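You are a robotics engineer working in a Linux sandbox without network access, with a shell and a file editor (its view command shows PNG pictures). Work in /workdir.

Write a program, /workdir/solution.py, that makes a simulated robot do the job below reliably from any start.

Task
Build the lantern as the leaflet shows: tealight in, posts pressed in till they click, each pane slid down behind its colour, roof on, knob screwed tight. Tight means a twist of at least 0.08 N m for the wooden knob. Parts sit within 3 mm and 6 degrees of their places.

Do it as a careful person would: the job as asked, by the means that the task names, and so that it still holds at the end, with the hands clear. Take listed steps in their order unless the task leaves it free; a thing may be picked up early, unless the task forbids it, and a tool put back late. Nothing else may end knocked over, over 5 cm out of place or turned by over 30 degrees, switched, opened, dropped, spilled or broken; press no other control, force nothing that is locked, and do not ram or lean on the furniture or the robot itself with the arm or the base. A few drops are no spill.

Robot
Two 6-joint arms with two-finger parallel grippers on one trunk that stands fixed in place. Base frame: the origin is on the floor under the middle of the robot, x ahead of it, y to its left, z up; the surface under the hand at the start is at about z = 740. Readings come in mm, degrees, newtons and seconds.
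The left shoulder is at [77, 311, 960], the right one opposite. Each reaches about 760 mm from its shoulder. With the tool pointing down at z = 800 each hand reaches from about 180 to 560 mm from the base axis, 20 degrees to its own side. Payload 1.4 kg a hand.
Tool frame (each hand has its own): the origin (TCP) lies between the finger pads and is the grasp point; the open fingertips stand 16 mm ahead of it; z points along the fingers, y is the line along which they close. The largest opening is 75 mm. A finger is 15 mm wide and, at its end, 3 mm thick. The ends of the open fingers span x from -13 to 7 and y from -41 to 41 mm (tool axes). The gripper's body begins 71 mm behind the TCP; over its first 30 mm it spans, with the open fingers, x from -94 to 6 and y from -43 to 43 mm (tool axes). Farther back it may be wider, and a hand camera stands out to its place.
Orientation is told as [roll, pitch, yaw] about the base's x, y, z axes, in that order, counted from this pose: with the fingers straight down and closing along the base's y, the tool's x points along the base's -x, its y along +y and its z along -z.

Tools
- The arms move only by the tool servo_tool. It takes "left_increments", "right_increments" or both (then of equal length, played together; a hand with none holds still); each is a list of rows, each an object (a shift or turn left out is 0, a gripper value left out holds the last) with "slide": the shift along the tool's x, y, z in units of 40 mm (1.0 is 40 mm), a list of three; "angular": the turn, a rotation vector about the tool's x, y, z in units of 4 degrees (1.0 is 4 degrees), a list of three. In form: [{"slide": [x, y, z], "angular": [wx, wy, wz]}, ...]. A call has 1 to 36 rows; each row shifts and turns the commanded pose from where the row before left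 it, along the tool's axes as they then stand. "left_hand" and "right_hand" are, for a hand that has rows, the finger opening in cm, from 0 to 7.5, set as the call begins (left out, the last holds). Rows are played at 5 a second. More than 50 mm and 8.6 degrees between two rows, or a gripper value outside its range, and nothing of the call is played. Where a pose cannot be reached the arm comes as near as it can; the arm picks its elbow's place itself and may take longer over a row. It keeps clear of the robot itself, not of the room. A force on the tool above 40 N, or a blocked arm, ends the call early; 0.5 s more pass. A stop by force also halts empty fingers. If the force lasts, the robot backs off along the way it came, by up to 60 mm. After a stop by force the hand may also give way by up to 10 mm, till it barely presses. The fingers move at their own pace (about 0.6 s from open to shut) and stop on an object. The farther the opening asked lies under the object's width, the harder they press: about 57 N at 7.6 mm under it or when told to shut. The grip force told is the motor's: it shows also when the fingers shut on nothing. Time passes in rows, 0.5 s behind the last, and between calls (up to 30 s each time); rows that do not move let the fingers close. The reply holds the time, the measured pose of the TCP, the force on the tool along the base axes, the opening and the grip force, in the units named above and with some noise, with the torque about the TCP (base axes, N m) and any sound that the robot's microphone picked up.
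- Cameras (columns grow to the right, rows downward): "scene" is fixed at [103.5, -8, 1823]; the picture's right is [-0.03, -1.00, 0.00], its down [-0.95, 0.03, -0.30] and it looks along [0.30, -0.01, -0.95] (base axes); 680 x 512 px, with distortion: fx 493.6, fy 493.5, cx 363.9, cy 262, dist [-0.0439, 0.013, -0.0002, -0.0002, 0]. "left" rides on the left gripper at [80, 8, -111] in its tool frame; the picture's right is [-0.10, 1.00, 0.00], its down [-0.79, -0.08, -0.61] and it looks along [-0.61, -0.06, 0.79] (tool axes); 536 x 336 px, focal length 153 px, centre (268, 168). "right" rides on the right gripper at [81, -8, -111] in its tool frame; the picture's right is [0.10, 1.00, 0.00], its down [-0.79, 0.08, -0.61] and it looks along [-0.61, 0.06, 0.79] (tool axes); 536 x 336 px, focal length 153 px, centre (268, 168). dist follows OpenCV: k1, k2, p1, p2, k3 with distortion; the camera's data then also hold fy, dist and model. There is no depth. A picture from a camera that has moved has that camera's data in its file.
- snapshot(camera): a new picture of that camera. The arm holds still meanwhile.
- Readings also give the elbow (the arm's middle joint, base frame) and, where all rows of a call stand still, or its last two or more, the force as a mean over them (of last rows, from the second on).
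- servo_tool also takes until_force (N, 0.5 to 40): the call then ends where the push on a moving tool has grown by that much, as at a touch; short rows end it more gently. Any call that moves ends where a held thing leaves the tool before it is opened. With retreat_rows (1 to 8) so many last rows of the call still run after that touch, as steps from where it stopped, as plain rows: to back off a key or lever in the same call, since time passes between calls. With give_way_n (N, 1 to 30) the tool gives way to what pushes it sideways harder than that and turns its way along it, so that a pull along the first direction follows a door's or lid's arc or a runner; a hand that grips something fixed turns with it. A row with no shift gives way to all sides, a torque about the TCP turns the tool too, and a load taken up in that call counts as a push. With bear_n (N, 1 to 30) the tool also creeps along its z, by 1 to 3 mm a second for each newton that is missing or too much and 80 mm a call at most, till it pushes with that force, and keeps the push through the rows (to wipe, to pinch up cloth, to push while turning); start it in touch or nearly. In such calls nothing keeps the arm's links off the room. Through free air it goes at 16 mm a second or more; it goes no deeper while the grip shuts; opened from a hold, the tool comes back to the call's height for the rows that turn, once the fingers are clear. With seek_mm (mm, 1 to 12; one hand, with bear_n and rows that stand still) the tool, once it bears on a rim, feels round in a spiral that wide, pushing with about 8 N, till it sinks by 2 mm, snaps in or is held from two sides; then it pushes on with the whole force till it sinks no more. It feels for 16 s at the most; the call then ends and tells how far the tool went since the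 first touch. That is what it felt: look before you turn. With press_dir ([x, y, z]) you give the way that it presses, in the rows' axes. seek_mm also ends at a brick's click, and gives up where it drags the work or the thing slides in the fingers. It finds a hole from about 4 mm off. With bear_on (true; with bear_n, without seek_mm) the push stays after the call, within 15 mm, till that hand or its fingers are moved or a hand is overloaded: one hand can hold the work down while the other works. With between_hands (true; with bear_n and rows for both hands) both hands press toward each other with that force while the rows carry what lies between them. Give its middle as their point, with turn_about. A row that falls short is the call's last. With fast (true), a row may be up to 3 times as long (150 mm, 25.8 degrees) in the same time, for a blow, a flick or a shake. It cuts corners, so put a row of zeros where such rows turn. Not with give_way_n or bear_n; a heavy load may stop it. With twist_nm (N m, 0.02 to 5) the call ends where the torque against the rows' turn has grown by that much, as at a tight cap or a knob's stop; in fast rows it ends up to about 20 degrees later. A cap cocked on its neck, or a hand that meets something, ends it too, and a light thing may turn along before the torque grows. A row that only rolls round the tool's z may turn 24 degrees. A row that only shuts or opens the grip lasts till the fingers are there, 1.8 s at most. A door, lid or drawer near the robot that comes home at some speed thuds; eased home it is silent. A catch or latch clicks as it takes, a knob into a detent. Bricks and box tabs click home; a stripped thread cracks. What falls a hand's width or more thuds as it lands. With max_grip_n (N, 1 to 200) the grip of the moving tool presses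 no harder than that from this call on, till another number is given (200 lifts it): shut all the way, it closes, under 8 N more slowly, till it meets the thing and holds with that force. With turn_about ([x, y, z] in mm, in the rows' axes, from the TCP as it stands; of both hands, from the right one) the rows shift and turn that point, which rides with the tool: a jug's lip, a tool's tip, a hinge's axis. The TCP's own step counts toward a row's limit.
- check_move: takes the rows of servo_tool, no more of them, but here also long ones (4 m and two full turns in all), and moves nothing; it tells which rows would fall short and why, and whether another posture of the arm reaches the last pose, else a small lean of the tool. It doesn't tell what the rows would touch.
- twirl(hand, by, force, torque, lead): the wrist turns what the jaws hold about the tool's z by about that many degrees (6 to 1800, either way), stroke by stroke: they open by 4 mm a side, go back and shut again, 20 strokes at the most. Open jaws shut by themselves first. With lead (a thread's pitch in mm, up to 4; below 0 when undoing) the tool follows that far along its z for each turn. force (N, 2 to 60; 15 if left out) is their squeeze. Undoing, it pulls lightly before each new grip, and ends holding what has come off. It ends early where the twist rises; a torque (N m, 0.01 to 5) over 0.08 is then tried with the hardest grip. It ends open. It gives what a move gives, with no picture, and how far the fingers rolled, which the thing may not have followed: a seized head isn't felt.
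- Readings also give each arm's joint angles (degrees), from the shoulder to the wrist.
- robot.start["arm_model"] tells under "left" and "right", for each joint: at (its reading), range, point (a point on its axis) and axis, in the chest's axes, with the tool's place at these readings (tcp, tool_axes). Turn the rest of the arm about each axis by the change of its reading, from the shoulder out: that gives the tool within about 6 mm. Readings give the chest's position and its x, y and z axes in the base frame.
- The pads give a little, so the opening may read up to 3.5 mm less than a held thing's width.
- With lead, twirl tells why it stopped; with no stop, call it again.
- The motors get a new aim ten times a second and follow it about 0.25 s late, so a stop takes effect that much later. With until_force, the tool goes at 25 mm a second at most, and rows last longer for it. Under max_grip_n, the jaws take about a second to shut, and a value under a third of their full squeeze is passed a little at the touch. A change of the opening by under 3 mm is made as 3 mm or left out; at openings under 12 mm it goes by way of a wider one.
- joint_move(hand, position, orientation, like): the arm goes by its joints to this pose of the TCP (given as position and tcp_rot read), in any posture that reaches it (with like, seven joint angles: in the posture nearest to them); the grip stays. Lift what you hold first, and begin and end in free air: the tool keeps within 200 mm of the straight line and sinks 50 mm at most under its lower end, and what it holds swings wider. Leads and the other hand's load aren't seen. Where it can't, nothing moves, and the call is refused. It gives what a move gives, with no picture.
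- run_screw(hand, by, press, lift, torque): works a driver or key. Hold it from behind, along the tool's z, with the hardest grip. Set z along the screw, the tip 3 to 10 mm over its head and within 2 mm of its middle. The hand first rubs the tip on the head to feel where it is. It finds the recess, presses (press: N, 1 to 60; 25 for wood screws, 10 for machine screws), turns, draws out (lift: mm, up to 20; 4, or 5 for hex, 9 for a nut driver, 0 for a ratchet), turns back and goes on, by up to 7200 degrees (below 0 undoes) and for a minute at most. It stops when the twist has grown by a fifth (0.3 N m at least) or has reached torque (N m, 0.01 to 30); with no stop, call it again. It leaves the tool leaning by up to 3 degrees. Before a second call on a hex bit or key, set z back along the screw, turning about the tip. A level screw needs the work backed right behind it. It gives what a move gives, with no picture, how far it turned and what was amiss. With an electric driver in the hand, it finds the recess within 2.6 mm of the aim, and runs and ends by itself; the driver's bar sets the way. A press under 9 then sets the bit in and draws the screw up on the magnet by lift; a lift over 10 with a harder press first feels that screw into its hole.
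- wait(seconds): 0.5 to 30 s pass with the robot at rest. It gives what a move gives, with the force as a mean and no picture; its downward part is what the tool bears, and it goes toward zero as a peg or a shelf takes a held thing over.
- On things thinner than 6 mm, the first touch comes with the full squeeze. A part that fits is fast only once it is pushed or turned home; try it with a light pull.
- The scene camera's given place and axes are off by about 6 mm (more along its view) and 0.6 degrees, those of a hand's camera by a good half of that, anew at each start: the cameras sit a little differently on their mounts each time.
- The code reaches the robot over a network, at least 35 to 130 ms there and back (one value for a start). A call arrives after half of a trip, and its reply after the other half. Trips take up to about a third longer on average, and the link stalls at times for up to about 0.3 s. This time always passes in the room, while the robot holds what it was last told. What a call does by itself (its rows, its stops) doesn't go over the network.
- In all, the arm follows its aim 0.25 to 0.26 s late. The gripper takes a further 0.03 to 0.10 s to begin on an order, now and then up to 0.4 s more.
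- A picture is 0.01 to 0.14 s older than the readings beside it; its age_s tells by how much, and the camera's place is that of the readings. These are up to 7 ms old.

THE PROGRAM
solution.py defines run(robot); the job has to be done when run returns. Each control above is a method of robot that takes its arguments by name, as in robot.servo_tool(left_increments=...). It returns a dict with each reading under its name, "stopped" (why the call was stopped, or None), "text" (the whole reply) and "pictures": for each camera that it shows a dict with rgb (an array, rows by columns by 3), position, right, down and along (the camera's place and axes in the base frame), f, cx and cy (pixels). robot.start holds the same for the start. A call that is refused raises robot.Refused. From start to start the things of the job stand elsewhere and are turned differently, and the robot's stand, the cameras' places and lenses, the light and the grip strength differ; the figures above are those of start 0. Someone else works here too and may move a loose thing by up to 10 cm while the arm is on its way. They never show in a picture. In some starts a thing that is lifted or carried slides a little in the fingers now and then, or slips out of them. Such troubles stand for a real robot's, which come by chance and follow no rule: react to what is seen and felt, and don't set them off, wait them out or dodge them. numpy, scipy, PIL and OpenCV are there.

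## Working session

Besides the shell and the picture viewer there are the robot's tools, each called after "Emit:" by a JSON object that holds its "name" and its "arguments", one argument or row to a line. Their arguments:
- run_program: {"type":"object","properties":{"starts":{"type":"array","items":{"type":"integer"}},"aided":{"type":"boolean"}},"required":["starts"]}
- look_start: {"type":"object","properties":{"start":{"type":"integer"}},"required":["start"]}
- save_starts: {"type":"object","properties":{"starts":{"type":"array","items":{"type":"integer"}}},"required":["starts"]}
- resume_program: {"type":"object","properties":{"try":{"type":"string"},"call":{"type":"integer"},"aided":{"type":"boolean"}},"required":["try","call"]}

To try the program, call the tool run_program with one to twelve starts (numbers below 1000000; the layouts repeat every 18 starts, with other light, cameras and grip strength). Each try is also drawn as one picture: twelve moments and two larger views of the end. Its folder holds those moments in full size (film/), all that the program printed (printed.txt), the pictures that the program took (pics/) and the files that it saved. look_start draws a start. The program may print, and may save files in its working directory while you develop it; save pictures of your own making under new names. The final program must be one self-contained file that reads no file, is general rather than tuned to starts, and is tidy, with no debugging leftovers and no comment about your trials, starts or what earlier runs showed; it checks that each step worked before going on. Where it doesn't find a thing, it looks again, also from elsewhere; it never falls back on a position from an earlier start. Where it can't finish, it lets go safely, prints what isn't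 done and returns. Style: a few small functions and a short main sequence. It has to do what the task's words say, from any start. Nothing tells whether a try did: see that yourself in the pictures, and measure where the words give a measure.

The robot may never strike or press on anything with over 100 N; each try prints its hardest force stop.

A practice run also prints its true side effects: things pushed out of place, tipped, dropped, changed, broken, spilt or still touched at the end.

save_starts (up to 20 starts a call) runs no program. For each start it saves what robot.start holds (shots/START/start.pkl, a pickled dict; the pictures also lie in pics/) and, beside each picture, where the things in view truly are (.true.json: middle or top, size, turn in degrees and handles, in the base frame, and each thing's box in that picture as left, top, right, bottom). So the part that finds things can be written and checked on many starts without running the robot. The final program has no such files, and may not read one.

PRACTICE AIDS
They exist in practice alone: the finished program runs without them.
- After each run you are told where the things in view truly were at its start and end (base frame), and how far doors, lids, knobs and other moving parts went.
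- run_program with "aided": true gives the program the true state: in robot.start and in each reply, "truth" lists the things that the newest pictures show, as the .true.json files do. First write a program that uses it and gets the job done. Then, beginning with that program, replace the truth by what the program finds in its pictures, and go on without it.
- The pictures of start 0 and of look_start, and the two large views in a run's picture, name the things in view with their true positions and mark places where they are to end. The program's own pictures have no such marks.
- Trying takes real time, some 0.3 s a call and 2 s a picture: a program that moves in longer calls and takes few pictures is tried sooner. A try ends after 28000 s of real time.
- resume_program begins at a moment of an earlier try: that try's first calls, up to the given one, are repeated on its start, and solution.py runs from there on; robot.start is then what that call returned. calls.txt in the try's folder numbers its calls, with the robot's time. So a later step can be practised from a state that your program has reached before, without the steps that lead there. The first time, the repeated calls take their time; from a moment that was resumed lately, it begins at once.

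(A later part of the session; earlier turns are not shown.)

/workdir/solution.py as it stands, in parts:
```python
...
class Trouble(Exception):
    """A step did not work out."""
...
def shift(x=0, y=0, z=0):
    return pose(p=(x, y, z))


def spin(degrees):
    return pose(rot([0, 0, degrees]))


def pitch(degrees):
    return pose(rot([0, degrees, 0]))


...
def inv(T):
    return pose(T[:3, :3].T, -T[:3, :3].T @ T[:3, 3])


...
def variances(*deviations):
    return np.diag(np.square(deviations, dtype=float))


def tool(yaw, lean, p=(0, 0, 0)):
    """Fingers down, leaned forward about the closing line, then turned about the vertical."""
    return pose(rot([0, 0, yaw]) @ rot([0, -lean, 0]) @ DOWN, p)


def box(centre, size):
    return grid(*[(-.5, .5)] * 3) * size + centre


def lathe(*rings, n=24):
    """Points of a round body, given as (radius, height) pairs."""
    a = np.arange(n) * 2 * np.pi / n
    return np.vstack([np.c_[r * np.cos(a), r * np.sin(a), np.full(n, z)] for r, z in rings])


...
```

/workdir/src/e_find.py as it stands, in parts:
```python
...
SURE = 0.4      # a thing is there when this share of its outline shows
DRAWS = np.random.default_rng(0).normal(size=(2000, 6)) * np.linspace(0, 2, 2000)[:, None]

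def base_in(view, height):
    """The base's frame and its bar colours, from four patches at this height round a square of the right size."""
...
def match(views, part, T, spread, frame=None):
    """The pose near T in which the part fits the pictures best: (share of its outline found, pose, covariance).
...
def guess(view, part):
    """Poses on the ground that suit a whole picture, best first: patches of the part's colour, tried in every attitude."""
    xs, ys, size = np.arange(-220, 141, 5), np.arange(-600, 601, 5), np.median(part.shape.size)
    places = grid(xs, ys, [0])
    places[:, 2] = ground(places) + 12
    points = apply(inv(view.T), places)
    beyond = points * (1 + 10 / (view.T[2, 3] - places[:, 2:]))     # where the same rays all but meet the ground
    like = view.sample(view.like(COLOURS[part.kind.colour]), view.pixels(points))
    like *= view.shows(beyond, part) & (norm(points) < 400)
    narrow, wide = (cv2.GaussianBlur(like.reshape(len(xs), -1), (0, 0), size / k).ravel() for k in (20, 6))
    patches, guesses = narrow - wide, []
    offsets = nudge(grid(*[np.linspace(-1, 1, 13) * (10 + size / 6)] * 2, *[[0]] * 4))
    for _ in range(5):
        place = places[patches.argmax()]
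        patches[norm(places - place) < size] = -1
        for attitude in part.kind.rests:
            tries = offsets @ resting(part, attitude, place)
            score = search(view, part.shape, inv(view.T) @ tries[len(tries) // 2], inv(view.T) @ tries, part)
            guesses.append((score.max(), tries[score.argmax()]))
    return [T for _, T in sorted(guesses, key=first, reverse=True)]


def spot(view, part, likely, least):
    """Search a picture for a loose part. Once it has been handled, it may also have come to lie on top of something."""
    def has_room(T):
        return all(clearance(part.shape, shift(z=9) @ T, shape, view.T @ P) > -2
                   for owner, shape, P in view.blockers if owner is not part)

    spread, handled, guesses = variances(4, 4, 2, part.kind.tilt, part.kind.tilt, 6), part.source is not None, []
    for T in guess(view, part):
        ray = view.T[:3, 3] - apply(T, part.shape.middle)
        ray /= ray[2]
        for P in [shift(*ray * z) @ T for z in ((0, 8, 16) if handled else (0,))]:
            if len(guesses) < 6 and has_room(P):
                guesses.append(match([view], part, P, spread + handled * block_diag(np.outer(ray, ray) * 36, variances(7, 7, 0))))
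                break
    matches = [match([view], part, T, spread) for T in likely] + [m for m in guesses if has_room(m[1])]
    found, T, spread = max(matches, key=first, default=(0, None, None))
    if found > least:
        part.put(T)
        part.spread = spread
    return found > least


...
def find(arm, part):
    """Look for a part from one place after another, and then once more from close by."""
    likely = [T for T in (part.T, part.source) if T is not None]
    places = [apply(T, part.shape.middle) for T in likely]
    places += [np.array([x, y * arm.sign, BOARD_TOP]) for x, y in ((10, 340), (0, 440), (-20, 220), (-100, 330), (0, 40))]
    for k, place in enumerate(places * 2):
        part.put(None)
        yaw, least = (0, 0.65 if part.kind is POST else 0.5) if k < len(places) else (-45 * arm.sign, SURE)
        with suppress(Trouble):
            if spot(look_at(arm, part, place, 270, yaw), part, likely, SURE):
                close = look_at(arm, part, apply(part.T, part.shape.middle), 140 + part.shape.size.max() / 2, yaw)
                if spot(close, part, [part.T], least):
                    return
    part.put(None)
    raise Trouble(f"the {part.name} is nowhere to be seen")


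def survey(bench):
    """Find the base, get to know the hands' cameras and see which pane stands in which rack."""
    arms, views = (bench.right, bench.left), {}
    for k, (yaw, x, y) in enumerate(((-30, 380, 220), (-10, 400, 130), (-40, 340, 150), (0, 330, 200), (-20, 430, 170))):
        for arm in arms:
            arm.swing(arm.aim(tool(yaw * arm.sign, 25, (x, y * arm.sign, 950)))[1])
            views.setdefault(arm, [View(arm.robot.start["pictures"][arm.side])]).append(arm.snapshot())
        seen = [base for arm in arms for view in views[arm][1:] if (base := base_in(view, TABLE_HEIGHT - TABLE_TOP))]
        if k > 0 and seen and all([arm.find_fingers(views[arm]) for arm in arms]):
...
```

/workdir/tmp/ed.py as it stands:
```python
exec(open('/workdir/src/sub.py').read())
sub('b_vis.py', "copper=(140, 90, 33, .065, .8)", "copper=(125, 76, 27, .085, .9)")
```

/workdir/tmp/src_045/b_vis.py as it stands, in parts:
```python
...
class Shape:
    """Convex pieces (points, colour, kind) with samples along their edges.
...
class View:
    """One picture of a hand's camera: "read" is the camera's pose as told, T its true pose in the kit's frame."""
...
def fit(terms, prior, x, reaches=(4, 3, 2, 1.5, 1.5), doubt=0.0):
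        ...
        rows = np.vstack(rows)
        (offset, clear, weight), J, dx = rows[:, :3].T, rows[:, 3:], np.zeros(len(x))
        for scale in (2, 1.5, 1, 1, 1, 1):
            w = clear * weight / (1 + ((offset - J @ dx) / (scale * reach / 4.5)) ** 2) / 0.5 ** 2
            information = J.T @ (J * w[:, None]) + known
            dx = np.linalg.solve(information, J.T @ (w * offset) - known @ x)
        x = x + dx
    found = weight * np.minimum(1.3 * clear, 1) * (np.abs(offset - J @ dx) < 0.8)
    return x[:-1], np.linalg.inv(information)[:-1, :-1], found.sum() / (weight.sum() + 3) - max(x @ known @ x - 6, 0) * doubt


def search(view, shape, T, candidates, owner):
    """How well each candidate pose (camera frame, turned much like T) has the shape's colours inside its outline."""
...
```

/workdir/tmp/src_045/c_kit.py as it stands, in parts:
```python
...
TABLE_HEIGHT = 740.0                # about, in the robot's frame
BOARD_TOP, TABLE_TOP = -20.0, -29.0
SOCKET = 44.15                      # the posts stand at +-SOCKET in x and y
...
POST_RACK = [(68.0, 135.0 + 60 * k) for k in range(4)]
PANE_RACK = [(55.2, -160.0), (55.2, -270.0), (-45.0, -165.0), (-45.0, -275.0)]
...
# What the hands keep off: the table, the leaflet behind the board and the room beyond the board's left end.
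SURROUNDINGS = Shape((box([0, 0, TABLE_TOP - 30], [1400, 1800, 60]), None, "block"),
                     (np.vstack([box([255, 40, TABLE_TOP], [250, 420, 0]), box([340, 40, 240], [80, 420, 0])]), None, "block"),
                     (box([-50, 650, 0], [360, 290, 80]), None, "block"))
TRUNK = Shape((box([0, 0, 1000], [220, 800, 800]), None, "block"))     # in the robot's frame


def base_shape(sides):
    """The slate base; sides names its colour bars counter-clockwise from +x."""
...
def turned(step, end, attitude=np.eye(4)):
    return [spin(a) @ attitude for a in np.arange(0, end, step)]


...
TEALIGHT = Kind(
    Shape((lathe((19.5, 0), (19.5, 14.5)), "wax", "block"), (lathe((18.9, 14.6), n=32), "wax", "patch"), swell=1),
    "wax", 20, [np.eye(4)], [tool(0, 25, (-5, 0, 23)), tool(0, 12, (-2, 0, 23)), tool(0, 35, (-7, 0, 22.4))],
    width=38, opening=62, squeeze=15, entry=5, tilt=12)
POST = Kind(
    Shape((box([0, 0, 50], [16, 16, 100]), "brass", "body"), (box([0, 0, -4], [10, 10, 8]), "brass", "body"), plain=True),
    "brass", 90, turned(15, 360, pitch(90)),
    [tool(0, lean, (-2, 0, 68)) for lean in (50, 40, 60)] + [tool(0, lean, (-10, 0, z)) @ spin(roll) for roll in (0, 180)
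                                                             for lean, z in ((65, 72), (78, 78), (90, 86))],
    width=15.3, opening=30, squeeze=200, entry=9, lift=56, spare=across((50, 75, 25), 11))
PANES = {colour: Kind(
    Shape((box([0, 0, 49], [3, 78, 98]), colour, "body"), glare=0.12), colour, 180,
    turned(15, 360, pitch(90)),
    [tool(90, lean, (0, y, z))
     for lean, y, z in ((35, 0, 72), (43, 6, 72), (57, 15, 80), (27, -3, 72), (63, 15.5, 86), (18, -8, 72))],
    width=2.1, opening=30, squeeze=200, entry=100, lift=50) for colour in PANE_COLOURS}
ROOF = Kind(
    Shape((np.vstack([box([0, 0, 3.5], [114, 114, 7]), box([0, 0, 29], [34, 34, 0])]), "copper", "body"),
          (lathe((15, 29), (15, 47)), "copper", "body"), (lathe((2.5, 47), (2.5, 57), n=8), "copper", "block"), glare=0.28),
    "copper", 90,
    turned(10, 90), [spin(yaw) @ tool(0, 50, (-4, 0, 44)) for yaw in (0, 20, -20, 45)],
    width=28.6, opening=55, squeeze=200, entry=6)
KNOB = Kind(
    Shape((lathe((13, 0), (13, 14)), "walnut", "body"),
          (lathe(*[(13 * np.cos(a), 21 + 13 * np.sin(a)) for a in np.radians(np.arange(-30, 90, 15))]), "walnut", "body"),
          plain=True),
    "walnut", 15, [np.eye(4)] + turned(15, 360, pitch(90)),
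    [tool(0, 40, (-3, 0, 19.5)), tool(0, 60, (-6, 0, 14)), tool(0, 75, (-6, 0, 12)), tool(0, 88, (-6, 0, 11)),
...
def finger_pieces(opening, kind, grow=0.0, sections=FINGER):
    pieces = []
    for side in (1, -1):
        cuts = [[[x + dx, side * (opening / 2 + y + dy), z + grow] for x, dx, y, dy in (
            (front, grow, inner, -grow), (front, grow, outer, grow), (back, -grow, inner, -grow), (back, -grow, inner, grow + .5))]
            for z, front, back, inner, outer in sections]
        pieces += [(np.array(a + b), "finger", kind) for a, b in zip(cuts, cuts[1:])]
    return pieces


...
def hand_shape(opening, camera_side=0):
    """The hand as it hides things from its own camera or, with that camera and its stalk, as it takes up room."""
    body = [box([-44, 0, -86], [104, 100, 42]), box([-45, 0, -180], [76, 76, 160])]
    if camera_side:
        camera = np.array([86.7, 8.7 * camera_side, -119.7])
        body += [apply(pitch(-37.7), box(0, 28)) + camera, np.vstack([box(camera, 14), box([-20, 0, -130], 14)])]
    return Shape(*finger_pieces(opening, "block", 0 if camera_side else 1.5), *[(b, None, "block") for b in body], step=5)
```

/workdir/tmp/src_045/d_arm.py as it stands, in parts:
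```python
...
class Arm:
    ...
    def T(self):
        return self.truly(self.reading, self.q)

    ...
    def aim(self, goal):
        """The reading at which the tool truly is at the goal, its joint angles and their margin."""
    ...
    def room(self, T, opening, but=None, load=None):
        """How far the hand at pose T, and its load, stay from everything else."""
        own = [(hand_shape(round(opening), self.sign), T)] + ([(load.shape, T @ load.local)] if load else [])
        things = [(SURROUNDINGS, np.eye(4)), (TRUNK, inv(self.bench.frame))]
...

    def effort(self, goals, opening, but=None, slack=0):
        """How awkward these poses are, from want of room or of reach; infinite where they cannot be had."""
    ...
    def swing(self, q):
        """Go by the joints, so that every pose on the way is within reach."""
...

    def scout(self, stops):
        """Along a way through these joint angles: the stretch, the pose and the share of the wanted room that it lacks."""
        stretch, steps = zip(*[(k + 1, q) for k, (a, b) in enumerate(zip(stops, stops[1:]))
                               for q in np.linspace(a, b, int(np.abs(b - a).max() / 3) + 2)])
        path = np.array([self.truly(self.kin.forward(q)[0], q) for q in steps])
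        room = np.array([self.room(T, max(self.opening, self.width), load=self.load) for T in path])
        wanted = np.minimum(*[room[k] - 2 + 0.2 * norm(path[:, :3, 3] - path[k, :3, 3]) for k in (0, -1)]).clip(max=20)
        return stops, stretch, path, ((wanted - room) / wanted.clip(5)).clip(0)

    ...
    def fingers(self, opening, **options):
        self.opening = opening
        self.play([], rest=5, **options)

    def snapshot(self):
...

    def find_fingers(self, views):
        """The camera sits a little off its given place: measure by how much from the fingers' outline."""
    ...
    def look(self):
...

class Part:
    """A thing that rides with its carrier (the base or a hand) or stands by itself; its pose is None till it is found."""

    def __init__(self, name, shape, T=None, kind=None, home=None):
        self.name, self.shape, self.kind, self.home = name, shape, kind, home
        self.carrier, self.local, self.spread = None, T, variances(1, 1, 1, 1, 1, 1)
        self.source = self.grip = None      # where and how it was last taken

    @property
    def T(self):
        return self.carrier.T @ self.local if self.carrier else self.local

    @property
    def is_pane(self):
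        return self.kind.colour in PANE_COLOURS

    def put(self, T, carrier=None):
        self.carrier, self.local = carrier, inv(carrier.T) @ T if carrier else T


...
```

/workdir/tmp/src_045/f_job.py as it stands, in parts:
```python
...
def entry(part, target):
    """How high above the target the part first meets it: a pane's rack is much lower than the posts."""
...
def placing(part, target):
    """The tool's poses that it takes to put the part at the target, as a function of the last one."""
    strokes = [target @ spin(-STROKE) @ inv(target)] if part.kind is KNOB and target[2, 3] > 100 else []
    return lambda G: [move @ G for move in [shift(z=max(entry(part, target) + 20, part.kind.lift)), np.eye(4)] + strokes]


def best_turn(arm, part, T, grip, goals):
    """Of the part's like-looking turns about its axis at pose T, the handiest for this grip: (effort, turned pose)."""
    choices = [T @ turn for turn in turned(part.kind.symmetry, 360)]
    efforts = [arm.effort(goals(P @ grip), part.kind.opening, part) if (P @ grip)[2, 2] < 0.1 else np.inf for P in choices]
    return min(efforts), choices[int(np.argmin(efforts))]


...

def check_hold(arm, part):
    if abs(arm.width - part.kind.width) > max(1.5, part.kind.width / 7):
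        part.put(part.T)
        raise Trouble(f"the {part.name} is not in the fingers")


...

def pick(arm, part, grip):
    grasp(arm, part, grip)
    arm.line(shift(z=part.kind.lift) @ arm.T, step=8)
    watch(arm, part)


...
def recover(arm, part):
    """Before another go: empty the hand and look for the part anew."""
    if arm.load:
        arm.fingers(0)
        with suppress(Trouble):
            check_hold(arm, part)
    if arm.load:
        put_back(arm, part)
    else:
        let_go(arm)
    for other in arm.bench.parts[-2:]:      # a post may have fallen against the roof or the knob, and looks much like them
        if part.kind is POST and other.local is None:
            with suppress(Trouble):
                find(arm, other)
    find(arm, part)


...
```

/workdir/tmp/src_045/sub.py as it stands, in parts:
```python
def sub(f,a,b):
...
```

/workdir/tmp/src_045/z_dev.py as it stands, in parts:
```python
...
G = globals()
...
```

```bash
cd /workdir/src; python - <<'E'
exec(open('sub.py').read())
sub('b_vis.py','''    return x[:-1], np.linalg.inv(information)[:-1, :-1], found.sum() / (weight.sum() + 3) - max(x @ known @ x - 6, 0) * doubt
''','''    share = found.sum() / (weight.sum() + 3) - max(x @ known @ x - 6, 0) * doubt
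    return x[:-1], np.linalg.inv(information)[:-1, :-1], share
''')
sub('c_kit.py','''SURROUNDINGS = Shape((box([0, 0, TABLE_TOP - 30], [1400, 1800, 60]), None, "block"),
                     (np.vstack([box([255, 40, TABLE_TOP], [250, 420, 0]), box([340, 40, 240], [80, 420, 0])]), None, "block"),
                     (box([-50, 650, 0], [360, 290, 80]), None, "block"))
''','''SURROUNDINGS = Shape(
    (box([0, 0, TABLE_TOP - 30], [1400, 1800, 60]), None, "block"),
    (np.vstack([box([255, 40, TABLE_TOP], [250, 420, 0]), box([340, 40, 240], [80, 420, 0])]), None, "block"),
    (box([-50, 650, 0], [360, 290, 80]), None, "block"))
''')
sub('c_kit.py','''    Shape((box([0, 0, 50], [16, 16, 100]), "brass", "body"), (box([0, 0, -4], [10, 10, 8]), "brass", "body"), plain=True),
    "brass", 90, turned(15, 360, pitch(90)),
    [tool(0, lean, (-2, 0, 68)) for lean in (50, 40, 60)] + [tool(0, lean, (-10, 0, z)) @ spin(roll) for roll in (0, 180)
                                                             for lean, z in ((65, 72), (78, 78), (90, 86))],
''','''    Shape((box([0, 0, 50], [16, 16, 100]), "brass", "body"),
          (box([0, 0, -4], [10, 10, 8]), "brass", "body"), plain=True),
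    "brass", 90, turned(15, 360, pitch(90)),
    [tool(0, lean, (-2, 0, 68)) for lean in (50, 40, 60)]
    + [tool(0, lean, (-10, 0, z)) @ spin(roll) for roll in (0, 180) for lean, z in ((65, 72), (78, 78), (90, 86))],
''')
sub('c_kit.py','''    Shape((box([0, 0, 49], [3, 78, 98]), colour, "body"), glare=0.12), colour, 180,
    turned(15, 360, pitch(90)),
''','''    Shape((box([0, 0, 49], [3, 78, 98]), colour, "body"), glare=0.12),
    colour, 180, turned(15, 360, pitch(90)),
''')
sub('c_kit.py','''          (lathe((15, 29), (15, 47)), "copper", "body"), (lathe((2.5, 47), (2.5, 57), n=8), "copper", "block"), glare=0.28),
    "copper", 90,
    turned(10, 90), [spin(yaw) @ tool(0, 50, (-4, 0, 44)) for yaw in (0, 20, -20, 45)],
''','''          (lathe((15, 29), (15, 47)), "copper", "body"),
          (lathe((2.5, 47), (2.5, 57), n=8), "copper", "block"), glare=0.28),
    "copper", 90, turned(10, 90),
    [spin(yaw) @ tool(0, 50, (-4, 0, 44)) for yaw in (0, 20, -20, 45)],
''')
sub('c_kit.py','''          (lathe(*[(13 * np.cos(a), 21 + 13 * np.sin(a)) for a in np.radians(np.arange(-30, 90, 15))]), "walnut", "body"),
          plain=True),
''','''          (lathe(*[(13 * np.cos(a), 21 + 13 * np.sin(a)) for a in np.radians(range(-30, 90, 15))]), "walnut", "body"),
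          plain=True),
''')
sub('c_kit.py','''    pieces = []
    for side in (1, -1):
        cuts = [[[x + dx, side * (opening / 2 + y + dy), z + grow] for x, dx, y, dy in (
            (front, grow, inner, -grow), (front, grow, outer, grow), (back, -grow, inner, -grow), (back, -grow, inner, grow + .5))]
            for z, front, back, inner, outer in sections]
        pieces += [(np.array(a + b), "finger", kind) for a, b in zip(cuts, cuts[1:])]
    return pieces
''','''    cuts = np.array([[[front + grow, inner - grow, z], [front + grow, outer + grow, z],
                      [back - grow, inner - grow, z], [back - grow, inner + grow + .5, z]]
                     for z, front, back, inner, outer in sections]) + [0, opening / 2, grow]
    return [(np.vstack(pair) * [1, side, 1], "finger", kind) for side in (1, -1) for pair in zip(cuts, cuts[1:])]
''')
sub('c_kit.py','''    return Shape(*finger_pieces(opening, "block", 0 if camera_side else 1.5), *[(b, None, "block") for b in body], step=5)
''','''    fingers = finger_pieces(opening, "block", 0 if camera_side else 1.5)
    return Shape(*fingers, *[(points, None, "block") for points in body], step=5)
''')
sub('d_arm.py','''"""Along a way through these joint angles: the stretch, the pose and the share of the wanted room that it lacks."""''','''"""Along a way through these joint angles: the stretch, the pose and the lacking share of the wanted room."""''')
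sub('d_arm.py','''"""A thing that rides with its carrier (the base or a hand) or stands by itself; its pose is None till it is found."""''','''"""A thing that rides with its carrier (the base or a hand) or stands free; its pose is None till it is found."""''')
sub('e_find.py','''"""Poses on the ground that suit a whole picture, best first: patches of the part's colour, tried in every attitude."""''','''"""Poses on the ground that suit a picture, best first: patches of the part's colour, tried in every attitude."""''')
sub('e_find.py','''                guesses.append(match([view], part, P, spread + handled * block_diag(np.outer(ray, ray) * 36, variances(7, 7, 0))))
''','''                propped = block_diag(np.outer(ray, ray) * 36, variances(7, 7, 0))
                guesses.append(match([view], part, P, spread + handled * propped))
''')
sub('e_find.py','''    places += [np.array([x, y * arm.sign, BOARD_TOP]) for x, y in ((10, 340), (0, 440), (-20, 220), (-100, 330), (0, 40))]
''','''    places += [np.array([x, y * arm.sign, BOARD_TOP]) for x, y in LOOKOUTS]
''')
sub('e_find.py','''DRAWS = np''','''LOOKOUTS = [(10, 340), (0, 440), (-20, 220), (-100, 330), (0, 40)]     # these views cover one arm's side of the table
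DRAWS = np''')
s=open('e_find.py').read(); i=s.index('def survey(bench):')
s=s[:i]+'''def find_base(bench):
    """Look down with both hands till the base shows, and get to know their cameras on the way."""
    arms, views = (bench.right, bench.left), {}
    stations = (-30, 380, 220), (-10, 400, 130), (-40, 340, 150), (0, 330, 200), (-20, 430, 170)
    for k, (yaw, x, y) in enumerate(stations):
        for arm in arms:
            arm.swing(arm.aim(tool(yaw * arm.sign, 25, (x, y * arm.sign, 950)))[1])
            views.setdefault(arm, [View(arm.robot.start["pictures"][arm.side])]).append(arm.snapshot())
        seen = [base for arm in arms for view in views[arm][1:] if (base := base_in(view, TABLE_HEIGHT - TABLE_TOP))]
        if k > 0 and seen and all([arm.find_fingers(views[arm]) for arm in arms]):
            break
    if not seen:
        raise Trouble("the lantern's base is nowhere to be seen")
    return seen[-1]


def kit_parts(sides):
    """The parts in the leaflet's order, each with its place on the base. Posts and panes come in the board's racks."""
    corners = [(1, -1), (1, 1), (-1, -1), (-1, 1)]
    posts = [Part("post", POST.shape, shift(x, y, -8), POST, shift(i * SOCKET, j * SOCKET, -1))
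             for (x, y), (i, j) in zip(POST_RACK, corners)]
    slots = [shift(x, y, BOARD_TOP) @ pitch(2.7) for x, y in PANE_RACK]
    panes = [Part(colour + " pane", PANES[colour].shape, slot, PANES[colour], spin(90 * k) @ shift(SOCKET))
             for k, (colour, slot) in enumerate(zip(sides, slots))]
    return [Part("tealight", TEALIGHT.shape, None, TEALIGHT, shift(z=-5)), *posts, *panes,
            Part("roof", ROOF.shape, None, ROOF, shift(z=94)), Part("knob", KNOB.shape, None, KNOB, shift(z=141))]


def scan(arm):
    """Three pictures of this arm's half of the board; they teach how far its readings are off."""
    views = []
    for yaw, lean, x, y, z in ((-25, 10, -100, 150, 220), (-50, 35, -40, 140, 170), (10, 30, -70, 200, 190)):
        arm.swing(arm.aim(tool(yaw * arm.sign, lean, (x, y * arm.sign, z)))[1])
        views.append(arm.look())
    if not arm.drift.seen:
        raise Trouble("the board cannot be made out")
    return views


def sort_panes(panes, views):
    """See which colour stands in which rack."""
    def score(pane, owner):
        seen = [(view, inv(view.T) @ owner.T) for view in views]
        return sum(search(view, pane.shape, T, T[None], owner)[0] for view, T in seen)

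    slots, scores = [pane.T for pane in panes], [[score(pane, owner) for owner in panes] for pane in panes]
    for pane, k in zip(panes, linear_sum_assignment(scores, maximize=True)[1]):
        pane.put(slots[k])


def survey(bench):
    """Find the base and learn how the kit is laid out round it."""
    bench.frame, sides = find_base(bench)
    bench.base = Part("base", base_shape(sides), np.eye(4))
    bench.base.spread = variances(1, 1, 1)
    bench.parts = kit_parts(sides)
    scan(bench.left)
    sort_panes([part for part in bench.parts if part.is_pane], scan(bench.right))


'''
open('e_find.py','w').write(s)
sub('f_job.py','''    return lambda G: [move @ G for move in [shift(z=max(entry(part, target) + 20, part.kind.lift)), np.eye(4)] + strokes]
''','''    moves = [shift(z=max(entry(part, target) + 20, part.kind.lift)), np.eye(4), *strokes]
    return lambda G: [move @ G for move in moves]
''')
sub('f_job.py','''    efforts = [arm.effort(goals(P @ grip), part.kind.opening, part) if (P @ grip)[2, 2] < 0.1 else np.inf for P in choices]
''','''    efforts = [arm.effort(goals(G), part.kind.opening, part) if G[2, 2] < 0.1 else np.inf for G in choices @ grip]
''')
sub('f_job.py','''    choices = [T @ turn for turn in turned(part.kind.symmetry, 360)]
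''','''    choices = T @ turned(part.kind.symmetry, 360)
''')
sub('f_job.py','''    for other in arm.bench.parts[-2:]:      # a post may have fallen against the roof or the knob, and looks much like them
''','''    for other in arm.bench.parts[-2:]:      # a fallen post is easily mistaken for the roof or the knob: find them first
''')
sub('f_job.py','''def check_hold(arm, part):
''','''def check_hold(arm, part):
    """The fingers' opening tells whether they have the part."""
''')
sub('f_job.py','''def pick(arm, part, grip):
''','''def pick(arm, part, grip):
    """Grip a part, lift it out and see how it sits in the fingers."""
''')
E
./mk.sh final; awk 'length>120{print FILENAME":"FNR": "length": "$0}' ../solution.py; cd ..; python - <<'E'
import numpy as np, pickle
def load(files):
    g={}; exec(''.join(open(f).read() for f in files),g); return g
import glob
import sys,types
def mod(name,files):
    m=types.ModuleType(name); sys.modules[name]=m; exec(''.join(open(f).read() for f in files),m.__dict__); return m
a=mod('a',sorted(glob.glob('tmp/src_045/[a-g]_*.py'))); b=mod('b',['solution.py'])
for o,k,g in ((30,'block',1.5),(0,'body',0),(75,'block',0)):
    print(max(np.abs(x[0]-y[0]).max() for x,y in zip(a.finger_pieces(o,k,g),b.finger_pieces(o,k,g))),len(a.finger_pieces(o,k,g)),len(b.finger_pieces(o,k,g)))
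print(np.abs(a.KNOB.shape.point-b.KNOB.shape.point).max(), np.abs(np.array(a.POST.grips)-b.POST.grips).max())
# unused names
import ast,collections,re
src=open('solution.py').read(); t=ast.parse(src)
names=[n.name for n in ast.walk(t) if isinstance(n,(ast.FunctionDef,ast.ClassDef))]+[x.id for n in t.body if isinstance(n,ast.Assign) for y in n.targets for x in ast.walk(y) if isinstance(x,ast.Name)]+[al.asname or al.name for n in t.body if isinstance(n,(ast.Import,ast.ImportFrom)) for al in n.names]
print([n for n in names if len(re.findall(r'\b'+n+r'\b',src))<2])
print(re.findall(r'\n\n\n\n+',src).__len__(), src[-200:])
E
```

```text
1372 ../solution.py
0.0 12 12
0.0 12 12
0.0 12 12
0.0 0.0
['run']
0 ame for part in bench.parts if part.carrier is not bench.base] or ["everything"]
        print(f"Stopped, as {trouble}. Not fitted: {', '.join(missing)}.")
    if bench.parts:
        withdraw(bench)
```

Emit:
{"name": "run_program", "arguments": {
  "starts": [200,201,202,203,204,205,206,207,208,209,210,211]
}}

```text
start 200: the program ran to its end; ended at 1037 s after 986 calls; force stops 0; side effects: none; picture: runs/048_start200/film.png
truly, at the start (base frame, mm): beeswax tealight middle [510.0, -380.0, 756.0], turned -113.0 degrees; red glass pane middle [442.0, -265.0, 798.0], turned -90.0 degrees; blue glass pane middle [542.0, -150.0, 798.0], turned -90.0 degrees; yellow glass pane middle [442.0, -155.0, 798.0], turned -90.0 degrees; green glass pane middle [542.0, -260.0, 798.0], turned -90.0 degrees; lantern roof middle [434.0, 234.0, 777.0], turned -61.0 degrees; grooved lantern post middle [553.0, 325.0, 807.0], turned -90.0 degrees; grooved lantern post middle [553.0, 265.0, 807.0], turned -90.0 degrees; grooved lantern post middle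 [553.0, 205.0, 807.0], turned -90.0 degrees; grooved lantern post middle [553.0, 145.0, 807.0], turned -90.0 degrees; wooden knob middle [505.0, 380.0, 766.0], turned -90.0 degrees; purple moon cloth middle [418.0, 605.0, 763.0], its own corners [[350.0, 643.0, 740.0], [337.0, 532.0, 741.0], [557.0, 514.0, 740.0], [476.0, 714.0, 740.0]], 38% lying open
truly, at the end (base frame, mm): beeswax tealight middle [485.0, 7.0, 771.0], turned -36.0 degrees; red glass pane middle [441.0, 7.0, 818.0], turned -91.0 degrees; blue glass pane middle [485.0, -37.0, 818.0], turned 180.0 degrees; yellow glass pane middle [307.0, -111.0, 741.0], turned -99.0 degrees; green glass pane middle [486.0, 51.0, 818.0], turned -179.0 degrees; lantern roof middle [435.0, 235.0, 777.0], turned -61.0 degrees; grooved lantern post middle [442.0, 51.0, 814.0], turned -90.0 degrees; grooved lantern post middle [441.0, -37.0, 814.0], turned -90.0 degrees; grooved lantern post middle [530.0, 51.0, 814.0], turned -90.0 degrees; grooved lantern post middle [529.0, -37.0, 814.0], turned -90.0 degrees; slate lantern base middle [485.0, 7.0, 759.0], turned -90.0 degrees; lantern board middle [486.0, 11.0, 752.0], turned -90.0 degrees; lantern leaflet middle [724.0, 57.0, 873.0], turned -92.0 degrees
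the yellow pane does not go into its place; trying again
the yellow pane does not go into its place; trying again
the yellow pane does not go into its place; trying again
no grip takes the yellow pane to its place; trying again
no grip takes the yellow pane to its place; trying again
no grip takes the yellow pane to its place; trying again
no grip takes the yellow pane to its place; trying again
Stopped, as the yellow pane could not be fitted. Not fitted: yellow pane, roof, knob.

start 201: the program ran to its end; ended at 919 s after 642 calls; force stops 0; side effects: none; picture: runs/048_start201/film.png
truly, at the start (base frame, mm): beeswax tealight middle [511.0, -470.0, 747.0], turned -77.0 degrees; red glass pane middle [442.0, -265.0, 798.0], turned -90.0 degrees; blue glass pane middle [542.0, -150.0, 798.0], turned -90.0 degrees; yellow glass pane middle [442.0, -155.0, 798.0], turned -90.0 degrees; green glass pane middle [542.0, -260.0, 798.0], turned -90.0 degrees; lantern roof middle [449.0, 230.0, 777.0], turned -82.0 degrees; grooved lantern post middle [553.0, 325.0, 807.0], turned -90.0 degrees; grooved lantern post middle [553.0, 265.0, 807.0], turned -90.0 degrees; grooved lantern post middle [553.0, 205.0, 807.0], turned -90.0 degrees; grooved lantern post middle [553.0, 145.0, 807.0], turned -90.0 degrees; wooden knob middle [461.0, 455.0, 753.0], turned -53.0 degrees; purple moon cloth middle [418.0, 605.0, 763.0], its own corners [[350.0, 643.0, 740.0], [337.0, 532.0, 741.0], [557.0, 514.0, 740.0], [476.0, 714.0, 740.0]], 38% lying open
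truly, at the end (base frame, mm): red glass pane middle [442.0, 10.0, 818.0], turned -90.0 degrees; blue glass pane middle [486.0, -34.0, 818.0], turned 180.0 degrees; green glass pane middle [487.0, 54.0, 818.0], turned 180.0 degrees; lantern roof middle [486.0, 10.0, 891.0], turned -179.0 degrees; grooved lantern post middle [442.0, 54.0, 814.0], turned -90.0 degrees; grooved lantern post middle [442.0, -34.0, 814.0], turned -90.0 degrees; grooved lantern post middle [530.0, 53.0, 814.0], turned -90.0 degrees; grooved lantern post middle [530.0, -35.0, 814.0], turned -90.0 degrees; wooden knob middle [486.0, 10.0, 927.0], turned 118.0 degrees; slate lantern base middle [486.0, 10.0, 759.0], turned -90.0 degrees; lantern board middle [486.0, 10.0, 752.0], turned -90.0 degrees; lantern leaflet middle [717.0, 10.0, 873.0], turned -91.0 degrees
The lantern is built.

start 202: the program ran to its end; ended at 845 s after 584 calls; force stops 0; side effects: none; picture: runs/048_start202/film.png
truly, at the start (base frame, mm): beeswax tealight middle [525.0, -355.0, 756.0], turned -90.0 degrees; red glass pane middle [442.0, -265.0, 798.0], turned -90.0 degrees; blue glass pane middle [542.0, -150.0, 798.0], turned -90.0 degrees; yellow glass pane middle [442.0, -155.0, 798.0], turned -90.0 degrees; green glass pane middle [542.0, -260.0, 798.0], turned -90.0 degrees; lantern roof middle [449.0, 230.0, 777.0], turned -82.0 degrees; grooved lantern post middle [553.0, 325.0, 807.0], turned -90.0 degrees; grooved lantern post middle [553.0, 265.0, 807.0], turned -90.0 degrees; grooved lantern post middle [553.0, 205.0, 807.0], turned -90.0 degrees; grooved lantern post middle [553.0, 145.0, 807.0], turned -90.0 degrees; wooden knob middle [493.0, 441.0, 753.0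], turned 166.0 degrees; purple moon cloth middle [418.0, 605.0, 763.0], its own corners [[350.0, 643.0, 740.0], [337.0, 532.0, 741.0], [557.0, 514.0, 740.0], [476.0, 714.0, 740.0]], 38% lying open
truly, at the end (base frame, mm): red glass pane middle [443.0, 9.0, 818.0], turned -90.0 degrees; blue glass pane middle [486.0, -35.0, 818.0], turned 180.0 degrees; lantern roof middle [487.0, 9.0, 891.0], turned -89.0 degrees; grooved lantern post middle [443.0, 53.0, 814.0], turned -90.0 degrees; grooved lantern post middle [442.0, -35.0, 814.0], turned -90.0 degrees; grooved lantern post middle [530.0, -35.0, 814.0], turned -90.0 degrees; wooden knob middle [487.0, 9.0, 927.0], turned -159.0 degrees; slate lantern base middle [486.0, 9.0, 759.0], turned -90.0 degrees; lantern board middle [486.0, 10.0, 752.0], turned -90.0 degrees; lantern leaflet middle [717.0, 48.0, 873.0], turned -89.0 degrees
The lantern is built.

start 203: the program ran to its end; ended at 823 s after 634 calls; force stops 0; side effects: none; picture: runs/048_start203/film.png
truly, at the start (base frame, mm): beeswax tealight middle [472.0, -396.0, 755.0], turned -168.0 degrees; red glass pane middle [392.0, -265.0, 798.0], turned -90.0 degrees; blue glass pane middle [492.0, -150.0, 798.0], turned -90.0 degrees; yellow glass pane middle [392.0, -155.0, 798.0], turned -90.0 degrees; green glass pane middle [492.0, -260.0, 798.0], turned -90.0 degrees; lantern roof middle [399.0, 230.0, 777.0], turned -82.0 degrees; grooved lantern post middle [503.0, 325.0, 807.0], turned -90.0 degrees; grooved lantern post middle [503.0, 265.0, 807.0], turned -90.0 degrees; grooved lantern post middle [503.0, 205.0, 807.0], turned -90.0 degrees; grooved lantern post middle [503.0, 145.0, 807.0], turned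 -90.0 degrees; wooden knob middle [443.0, 341.0, 762.0], turned 157.0 degrees; purple moon cloth middle [368.0, 605.0, 763.0], its own corners [[300.0, 643.0, 740.0], [287.0, 532.0, 741.0], [507.0, 514.0, 740.0], [426.0, 714.0, 740.0]], 38% lying open
truly, at the end (base frame, mm): red glass pane middle [392.0, 10.0, 818.0], turned -90.0 degrees; blue glass pane middle [436.0, -34.0, 818.0], turned -180.0 degrees; lantern roof middle [436.0, 9.0, 891.0], turned 0.0 degrees; grooved lantern post middle [391.0, 54.0, 814.0], turned -90.0 degrees; grooved lantern post middle [391.0, -34.0, 814.0], turned -90.0 degrees; grooved lantern post middle [479.0, -34.0, 814.0], turned 180.0 degrees; wooden knob middle [428.0, -143.0, 762.0], turned -2.0 degrees; slate lantern base middle [435.0, 10.0, 759.0], turned -90.0 degrees; lantern board middle [435.0, 10.0, 752.0], turned -90.0 degrees; lantern leaflet middle [669.0, 30.0, 873.0], turned -90.0 degrees
the knob is not on its stud; trying again
the knob is not where it was; trying again
the knob is not where it was; trying again
no grip takes the knob to its place; trying again
no grip takes the knob to its place; trying again
the left arm finds no free way; trying again
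no grip takes the knob to its place; trying again
Stopped, as the knob could not be fitted. Not fitted: knob.

start 204: the program ran to its end; ended at 884 s after 629 calls; force stops 0; side effects: none; picture: runs/048_start204/film.png
truly, at the start (base frame, mm): beeswax tealight middle [570.0, -458.0, 747.0], turned 67.0 degrees; red glass pane middle [442.0, -265.0, 798.0], turned -90.0 degrees; blue glass pane middle [542.0, -150.0, 798.0], turned -90.0 degrees; yellow glass pane middle [442.0, -155.0, 798.0], turned -90.0 degrees; green glass pane middle [542.0, -260.0, 798.0], turned -90.0 degrees; lantern roof middle [449.0, 230.0, 777.0], turned -82.0 degrees; grooved lantern post middle [553.0, 325.0, 807.0], turned -90.0 degrees; grooved lantern post middle [553.0, 265.0, 807.0], turned -90.0 degrees; grooved lantern post middle [553.0, 205.0, 807.0], turned -90.0 degrees; grooved lantern post middle [553.0, 145.0, 807.0], turned -90.0 degrees; wooden knob middle [487.0, 395.0, 762.0], turned 161.0 degrees; purple moon cloth middle [418.0, 605.0, 763.0], its own corners [[350.0, 643.0, 740.0], [337.0, 532.0, 741.0], [557.0, 514.0, 740.0], [476.0, 714.0, 740.0]], 38% lying open
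truly, at the end (base frame, mm): red glass pane middle [442.0, 10.0, 818.0], turned -90.0 degrees; blue glass pane middle [486.0, -35.0, 818.0], turned -180.0 degrees; green glass pane middle [487.0, 53.0, 818.0], turned -180.0 degrees; lantern roof middle [486.0, 9.0, 891.0], turned -179.0 degrees; grooved lantern post middle [442.0, 53.0, 814.0], turned -90.0 degrees; grooved lantern post middle [442.0, -35.0, 814.0], turned -90.0 degrees; grooved lantern post middle [530.0, 53.0, 814.0], turned -90.0 degrees; grooved lantern post middle [530.0, -35.0, 814.0], turned -90.0 degrees; wooden knob middle [486.0, 9.0, 927.0], turned -170.0 degrees; slate lantern base middle [486.0, 9.0, 759.0], turned -90.0 degrees; lantern board middle [486.0, 9.0, 752.0], turned -90.0 degrees; lantern leaflet middle [716.0, 85.0, 873.0], turned -91.0 degrees
The lantern is built.

start 205: the program ran to its end; ended at 899 s after 600 calls; force stops 0; side effects: none; picture: runs/048_start205/film.png
truly, at the start (base frame, mm): beeswax tealight middle [525.0, -405.0, 756.0], turned -90.0 degrees; red glass pane middle [442.0, -315.0, 798.0], turned -90.0 degrees; blue glass pane middle [542.0, -200.0, 798.0], turned -90.0 degrees; yellow glass pane middle [442.0, -205.0, 798.0], turned -90.0 degrees; green glass pane middle [542.0, -310.0, 798.0], turned -90.0 degrees; lantern roof middle [433.0, 194.0, 777.0], turned 4.0 degrees; grooved lantern post middle [553.0, 275.0, 807.0], turned -90.0 degrees; grooved lantern post middle [553.0, 215.0, 807.0], turned -90.0 degrees; grooved lantern post middle [553.0, 155.0, 807.0], turned -90.0 degrees; grooved lantern post middle [553.0, 95.0, 807.0], turned -90.0 degrees; wooden knob middle [495.0, 392.0, 753.0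], turned 23.0 degrees; purple moon cloth middle [418.0, 555.0, 763.0], its own corners [[350.0, 593.0, 740.0], [337.0, 482.0, 741.0], [557.0, 464.0, 740.0], [476.0, 664.0, 740.0]], 38% lying open
truly, at the end (base frame, mm): red glass pane middle [443.0, -39.0, 818.0], turned -91.0 degrees; blue glass pane middle [487.0, -84.0, 818.0], turned 179.0 degrees; green glass pane middle [489.0, 4.0, 818.0], turned -1.0 degrees; lantern roof middle [488.0, -40.0, 891.0], turned 0.0 degrees; grooved lantern post middle [444.0, 4.0, 814.0], turned -91.0 degrees; grooved lantern post middle [443.0, -83.0, 814.0], turned -91.0 degrees; grooved lantern post middle [532.0, 3.0, 814.0], turned -90.0 degrees; grooved lantern post middle [531.0, -85.0, 814.0], turned -91.0 degrees; wooden knob middle [488.0, -40.0, 927.0], turned 165.0 degrees; slate lantern base middle [488.0, -40.0, 759.0], turned -91.0 degrees; lantern board middle [486.0, -41.0, 752.0], turned -90.0 degrees; lantern leaflet middle [711.0, -51.0, 873.0], turned -92.0 degrees
The lantern is built.

start 206: the program ran to its end; ended at 884 s after 595 calls; force stops 0; side effects: none; picture: runs/048_start206/film.png
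truly, at the start (base frame, mm): beeswax tealight middle [525.0, -355.0, 756.0], turned -90.0 degrees; red glass pane middle [442.0, -265.0, 798.0], turned -90.0 degrees; blue glass pane middle [542.0, -150.0, 798.0], turned -90.0 degrees; yellow glass pane middle [442.0, -155.0, 798.0], turned -90.0 degrees; green glass pane middle [542.0, -260.0, 798.0], turned -90.0 degrees; lantern roof middle [449.0, 230.0, 777.0], turned -82.0 degrees; grooved lantern post middle [553.0, 325.0, 807.0], turned -90.0 degrees; grooved lantern post middle [553.0, 265.0, 807.0], turned -90.0 degrees; grooved lantern post middle [553.0, 205.0, 807.0], turned -90.0 degrees; grooved lantern post middle [553.0, 145.0, 807.0], turned -90.0 degrees; wooden knob middle [505.0, 380.0, 766.0], turned -90.0 degrees; purple moon cloth middle [418.0, 605.0, 763.0], its own corners [[350.0, 643.0, 740.0], [337.0, 532.0, 741.0], [557.0, 514.0, 740.0], [476.0, 714.0, 740.0]], 38% lying open
truly, at the end (base frame, mm): red glass pane middle [443.0, 10.0, 818.0], turned -90.0 degrees; blue glass pane middle [486.0, -34.0, 818.0], turned -180.0 degrees; lantern roof middle [486.0, 10.0, 891.0], turned -89.0 degrees; grooved lantern post middle [443.0, 53.0, 814.0], turned -91.0 degrees; grooved lantern post middle [443.0, -34.0, 814.0], turned -90.0 degrees; grooved lantern post middle [531.0, -34.0, 814.0], turned 179.0 degrees; wooden knob middle [486.0, 10.0, 927.0], turned -57.0 degrees; slate lantern base middle [487.0, 10.0, 759.0], turned -90.0 degrees; lantern board middle [486.0, 10.0, 752.0], turned -90.0 degrees; lantern leaflet middle [713.0, 17.0, 873.0], turned -91.0 degrees
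The lantern is built.

start 207: the program ran to its end; ended at 961 s after 645 calls; force stops 0; side effects: none; picture: runs/048_start207/film.png
truly, at the start (base frame, mm): beeswax tealight middle [490.0, -386.0, 756.0], turned 2.0 degrees; red glass pane middle [392.0, -315.0, 798.0], turned -90.0 degrees; blue glass pane middle [492.0, -200.0, 798.0], turned -90.0 degrees; yellow glass pane middle [392.0, -205.0, 798.0], turned -90.0 degrees; green glass pane middle [492.0, -310.0, 798.0], turned -90.0 degrees; lantern roof middle [395.0, 191.0, 777.0], turned -127.0 degrees; grooved lantern post middle [503.0, 275.0, 807.0], turned -90.0 degrees; grooved lantern post middle [503.0, 215.0, 807.0], turned -90.0 degrees; grooved lantern post middle [503.0, 155.0, 807.0], turned -90.0 degrees; grooved lantern post middle [503.0, 95.0, 807.0], turned -90.0 degrees; wooden knob middle [452.0, 302.0, 762.0], turned -19.0 degrees; purple moon cloth middle [368.0, 555.0, 763.0], its own corners [[300.0, 593.0, 740.0], [287.0, 482.0, 741.0], [507.0, 464.0, 740.0], [426.0, 664.0, 740.0]], 38% lying open
truly, at the end (base frame, mm): red glass pane middle [393.0, -41.0, 818.0], turned -90.0 degrees; blue glass pane middle [436.0, -85.0, 818.0], turned -180.0 degrees; green glass pane middle [437.0, 3.0, 818.0], turned -180.0 degrees; lantern roof middle [437.0, -41.0, 891.0], turned -179.0 degrees; grooved lantern post middle [393.0, 3.0, 814.0], turned -91.0 degrees; grooved lantern post middle [393.0, -85.0, 814.0], turned -90.0 degrees; grooved lantern post middle [481.0, 3.0, 814.0], turned -90.0 degrees; grooved lantern post middle [481.0, -85.0, 814.0], turned -180.0 degrees; wooden knob middle [437.0, -41.0, 927.0], turned -180.0 degrees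; slate lantern base middle [437.0, -41.0, 759.0], turned -90.0 degrees; lantern board middle [436.0, -41.0, 752.0], turned -90.0 degrees; lantern leaflet middle [670.0, 4.0, 873.0], turned -91.0 degrees
The lantern is built.

start 208: the program ran to its end; ended at 893 s after 604 calls; force stops 0; side effects: none; picture: runs/048_start208/film.png
truly, at the start (base frame, mm): beeswax tealight middle [572.0, -417.0, 747.0], turned 124.0 degrees; red glass pane middle [442.0, -265.0, 798.0], turned -90.0 degrees; blue glass pane middle [542.0, -150.0, 798.0], turned -90.0 degrees; yellow glass pane middle [442.0, -155.0, 798.0], turned -90.0 degrees; green glass pane middle [542.0, -260.0, 798.0], turned -90.0 degrees; lantern roof middle [449.0, 230.0, 777.0], turned -82.0 degrees; grooved lantern post middle [553.0, 325.0, 807.0], turned -90.0 degrees; grooved lantern post middle [553.0, 265.0, 807.0], turned -90.0 degrees; grooved lantern post middle [553.0, 205.0, 807.0], turned -90.0 degrees; grooved lantern post middle [553.0, 145.0, 807.0], turned -90.0 degrees; wooden knob middle [503.0, 444.0, 753.0], turned 98.0 degrees; purple moon cloth middle [418.0, 605.0, 763.0], its own corners [[350.0, 643.0, 740.0], [337.0, 532.0, 741.0], [557.0, 514.0, 740.0], [476.0, 714.0, 740.0]], 38% lying open
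truly, at the end (base frame, mm): red glass pane middle [442.0, 10.0, 818.0], turned -90.0 degrees; blue glass pane middle [486.0, -35.0, 818.0], turned -180.0 degrees; lantern roof middle [486.0, 9.0, 891.0], turned -179.0 degrees; grooved lantern post middle [442.0, 54.0, 814.0], turned -90.0 degrees; grooved lantern post middle [442.0, -34.0, 814.0], turned -90.0 degrees; grooved lantern post middle [530.0, -35.0, 814.0], turned -90.0 degrees; wooden knob middle [486.0, 9.0, 927.0], turned 91.0 degrees; slate lantern base middle [486.0, 10.0, 759.0], turned -90.0 degrees; lantern board middle [486.0, 10.0, 752.0], turned -90.0 degrees; lantern leaflet middle [724.0, 13.0, 873.0], turned -88.0 degrees
The lantern is built.

start 209: the program ran to its end; ended at 894 s after 634 calls; force stops 0; side effects: none; picture: runs/048_start209/film.png
truly, at the start (base frame, mm): beeswax tealight middle [567.0, -467.0, 747.0], turned -112.0 degrees; red glass pane middle [442.0, -265.0, 798.0], turned -90.0 degrees; blue glass pane middle [542.0, -150.0, 798.0], turned -90.0 degrees; yellow glass pane middle [442.0, -155.0, 798.0], turned -90.0 degrees; green glass pane middle [542.0, -260.0, 798.0], turned -90.0 degrees; lantern roof middle [449.0, 230.0, 777.0], turned -82.0 degrees; grooved lantern post middle [553.0, 325.0, 807.0], turned -90.0 degrees; grooved lantern post middle [553.0, 265.0, 807.0], turned -90.0 degrees; grooved lantern post middle [553.0, 205.0, 807.0], turned -90.0 degrees; grooved lantern post middle [553.0, 145.0, 807.0], turned -90.0 degrees; wooden knob middle [496.0, 343.0, 762.0], turned 116.0 degrees; purple moon cloth middle [418.0, 605.0, 763.0], its own corners [[350.0, 643.0, 740.0], [337.0, 532.0, 741.0], [557.0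, 514.0, 740.0], [476.0, 714.0, 740.0]], 38% lying open
truly, at the end (base frame, mm): red glass pane middle [443.0, 9.0, 818.0], turned -90.0 degrees; blue glass pane middle [486.0, -35.0, 818.0], turned -180.0 degrees; green glass pane middle [487.0, 53.0, 818.0], turned -180.0 degrees; lantern roof middle [487.0, 9.0, 891.0], turned 0.0 degrees; grooved lantern post middle [443.0, 53.0, 814.0], turned -91.0 degrees; grooved lantern post middle [443.0, -35.0, 814.0], turned -90.0 degrees; grooved lantern post middle [531.0, 53.0, 814.0], turned -90.0 degrees; grooved lantern post middle [531.0, -35.0, 814.0], turned 180.0 degrees; wooden knob middle [487.0, 9.0, 927.0], turned -164.0 degrees; slate lantern base middle [487.0, 9.0, 759.0], turned -90.0 degrees; lantern board middle [486.0, 9.0, 752.0], turned -90.0 degrees; lantern leaflet middle [727.0, 56.0, 873.0], turned -91.0 degrees
the knob is not where it was; trying again
the knob is not where it was; trying again
The lantern is built.

start 210: the program ran to its end; ended at 1043 s after 714 calls; force stops 0; side effects: none; picture: runs/048_start210/film.png
truly, at the start (base frame, mm): beeswax tealight middle [413.0, -453.0, 747.0], turned -86.0 degrees; red glass pane middle [442.0, -265.0, 798.0], turned -90.0 degrees; blue glass pane middle [542.0, -150.0, 798.0], turned -90.0 degrees; yellow glass pane middle [442.0, -155.0, 798.0], turned -90.0 degrees; green glass pane middle [542.0, -260.0, 798.0], turned -90.0 degrees; lantern roof middle [449.0, 230.0, 777.0], turned -82.0 degrees; grooved lantern post middle [553.0, 325.0, 807.0], turned -90.0 degrees; grooved lantern post middle [553.0, 265.0, 807.0], turned -90.0 degrees; grooved lantern post middle [553.0, 205.0, 807.0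], turned -90.0 degrees; grooved lantern post middle [553.0, 145.0, 807.0], turned -90.0 degrees; wooden knob middle [493.0, 391.0, 762.0], turned 45.0 degrees; purple moon cloth middle [418.0, 605.0, 763.0], its own corners [[350.0, 643.0, 740.0], [337.0, 532.0, 741.0], [557.0, 514.0, 740.0], [476.0, 714.0, 740.0]], 38% lying open
truly, at the end (base frame, mm): red glass pane middle [442.0, 9.0, 818.0], turned -90.0 degrees; blue glass pane middle [486.0, -35.0, 818.0], turned -180.0 degrees; lantern roof middle [486.0, 9.0, 891.0], turned 1.0 degrees; grooved lantern post middle [442.0, 53.0, 814.0], turned -90.0 degrees; grooved lantern post middle [442.0, -35.0, 814.0], turned -89.0 degrees; grooved lantern post middle [530.0, -35.0, 814.0], turned -180.0 degrees; wooden knob middle [486.0, 9.0, 927.0], turned -163.0 degrees; slate lantern base middle [486.0, 9.0, 759.0], turned -90.0 degrees; lantern board middle [486.0, 10.0, 752.0], turned -90.0 degrees; lantern leaflet middle [719.0, 85.0, 873.0], turned -91.0 degrees
the tealight does not sit in its place; trying again
The lantern is built.

start 211: the program ran to its end; ended at 880 s after 579 calls; force stops 0; side effects: none; picture: runs/048_start211/film.png
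truly, at the start (base frame, mm): beeswax tealight middle [525.0, -355.0, 756.0], turned -90.0 degrees; red glass pane middle [442.0, -265.0, 798.0], turned -90.0 degrees; blue glass pane middle [542.0, -150.0, 798.0], turned -90.0 degrees; yellow glass pane middle [442.0, -155.0, 798.0], turned -90.0 degrees; green glass pane middle [542.0, -260.0, 798.0], turned -90.0 degrees; lantern roof middle [449.0, 230.0, 777.0], turned -82.0 degrees; grooved lantern post middle [553.0, 325.0, 807.0], turned -90.0 degrees; grooved lantern post middle [553.0, 265.0, 807.0], turned -90.0 degrees; grooved lantern post middle [553.0, 205.0, 807.0], turned -90.0 degrees; grooved lantern post middle [553.0, 145.0, 807.0], turned -90.0 degrees; wooden knob middle [505.0, 380.0, 766.0], turned -90.0 degrees; slate lantern base middle [485.0, 10.0, 759.0], turned -90.0 degrees; lantern board middle [485.0, 10.0, 752.0], turned -90.0 degrees; purple moon cloth middle [418.0, 605.0, 763.0], its own corners [[350.0, 643.0, 740.0], [337.0, 532.0, 741.0], [557.0, 514.0, 740.0], [476.0, 714.0, 740.0]], 38% lying open
truly, at the end (base frame, mm): red glass pane middle [442.0, 10.0, 818.0], turned -90.0 degrees; blue glass pane middle [487.0, -35.0, 818.0], turned -180.0 degrees; lantern roof middle [487.0, 9.0, 891.0], turned -89.0 degrees; grooved lantern post middle [443.0, 53.0, 814.0], turned -90.0 degrees; grooved lantern post middle [443.0, -35.0, 814.0], turned -89.0 degrees; grooved lantern post middle [531.0, -35.0, 814.0], turned -90.0 degrees; wooden knob middle [487.0, 9.0, 927.0], turned -74.0 degrees; slate lantern base middle [487.0, 9.0, 759.0], turned -90.0 degrees; lantern board middle [486.0, 9.0, 752.0], turned -90.0 degrees; lantern leaflet middle [721.0, 62.0, 873.0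], turned -91.0 degrees
The lantern is built.
```

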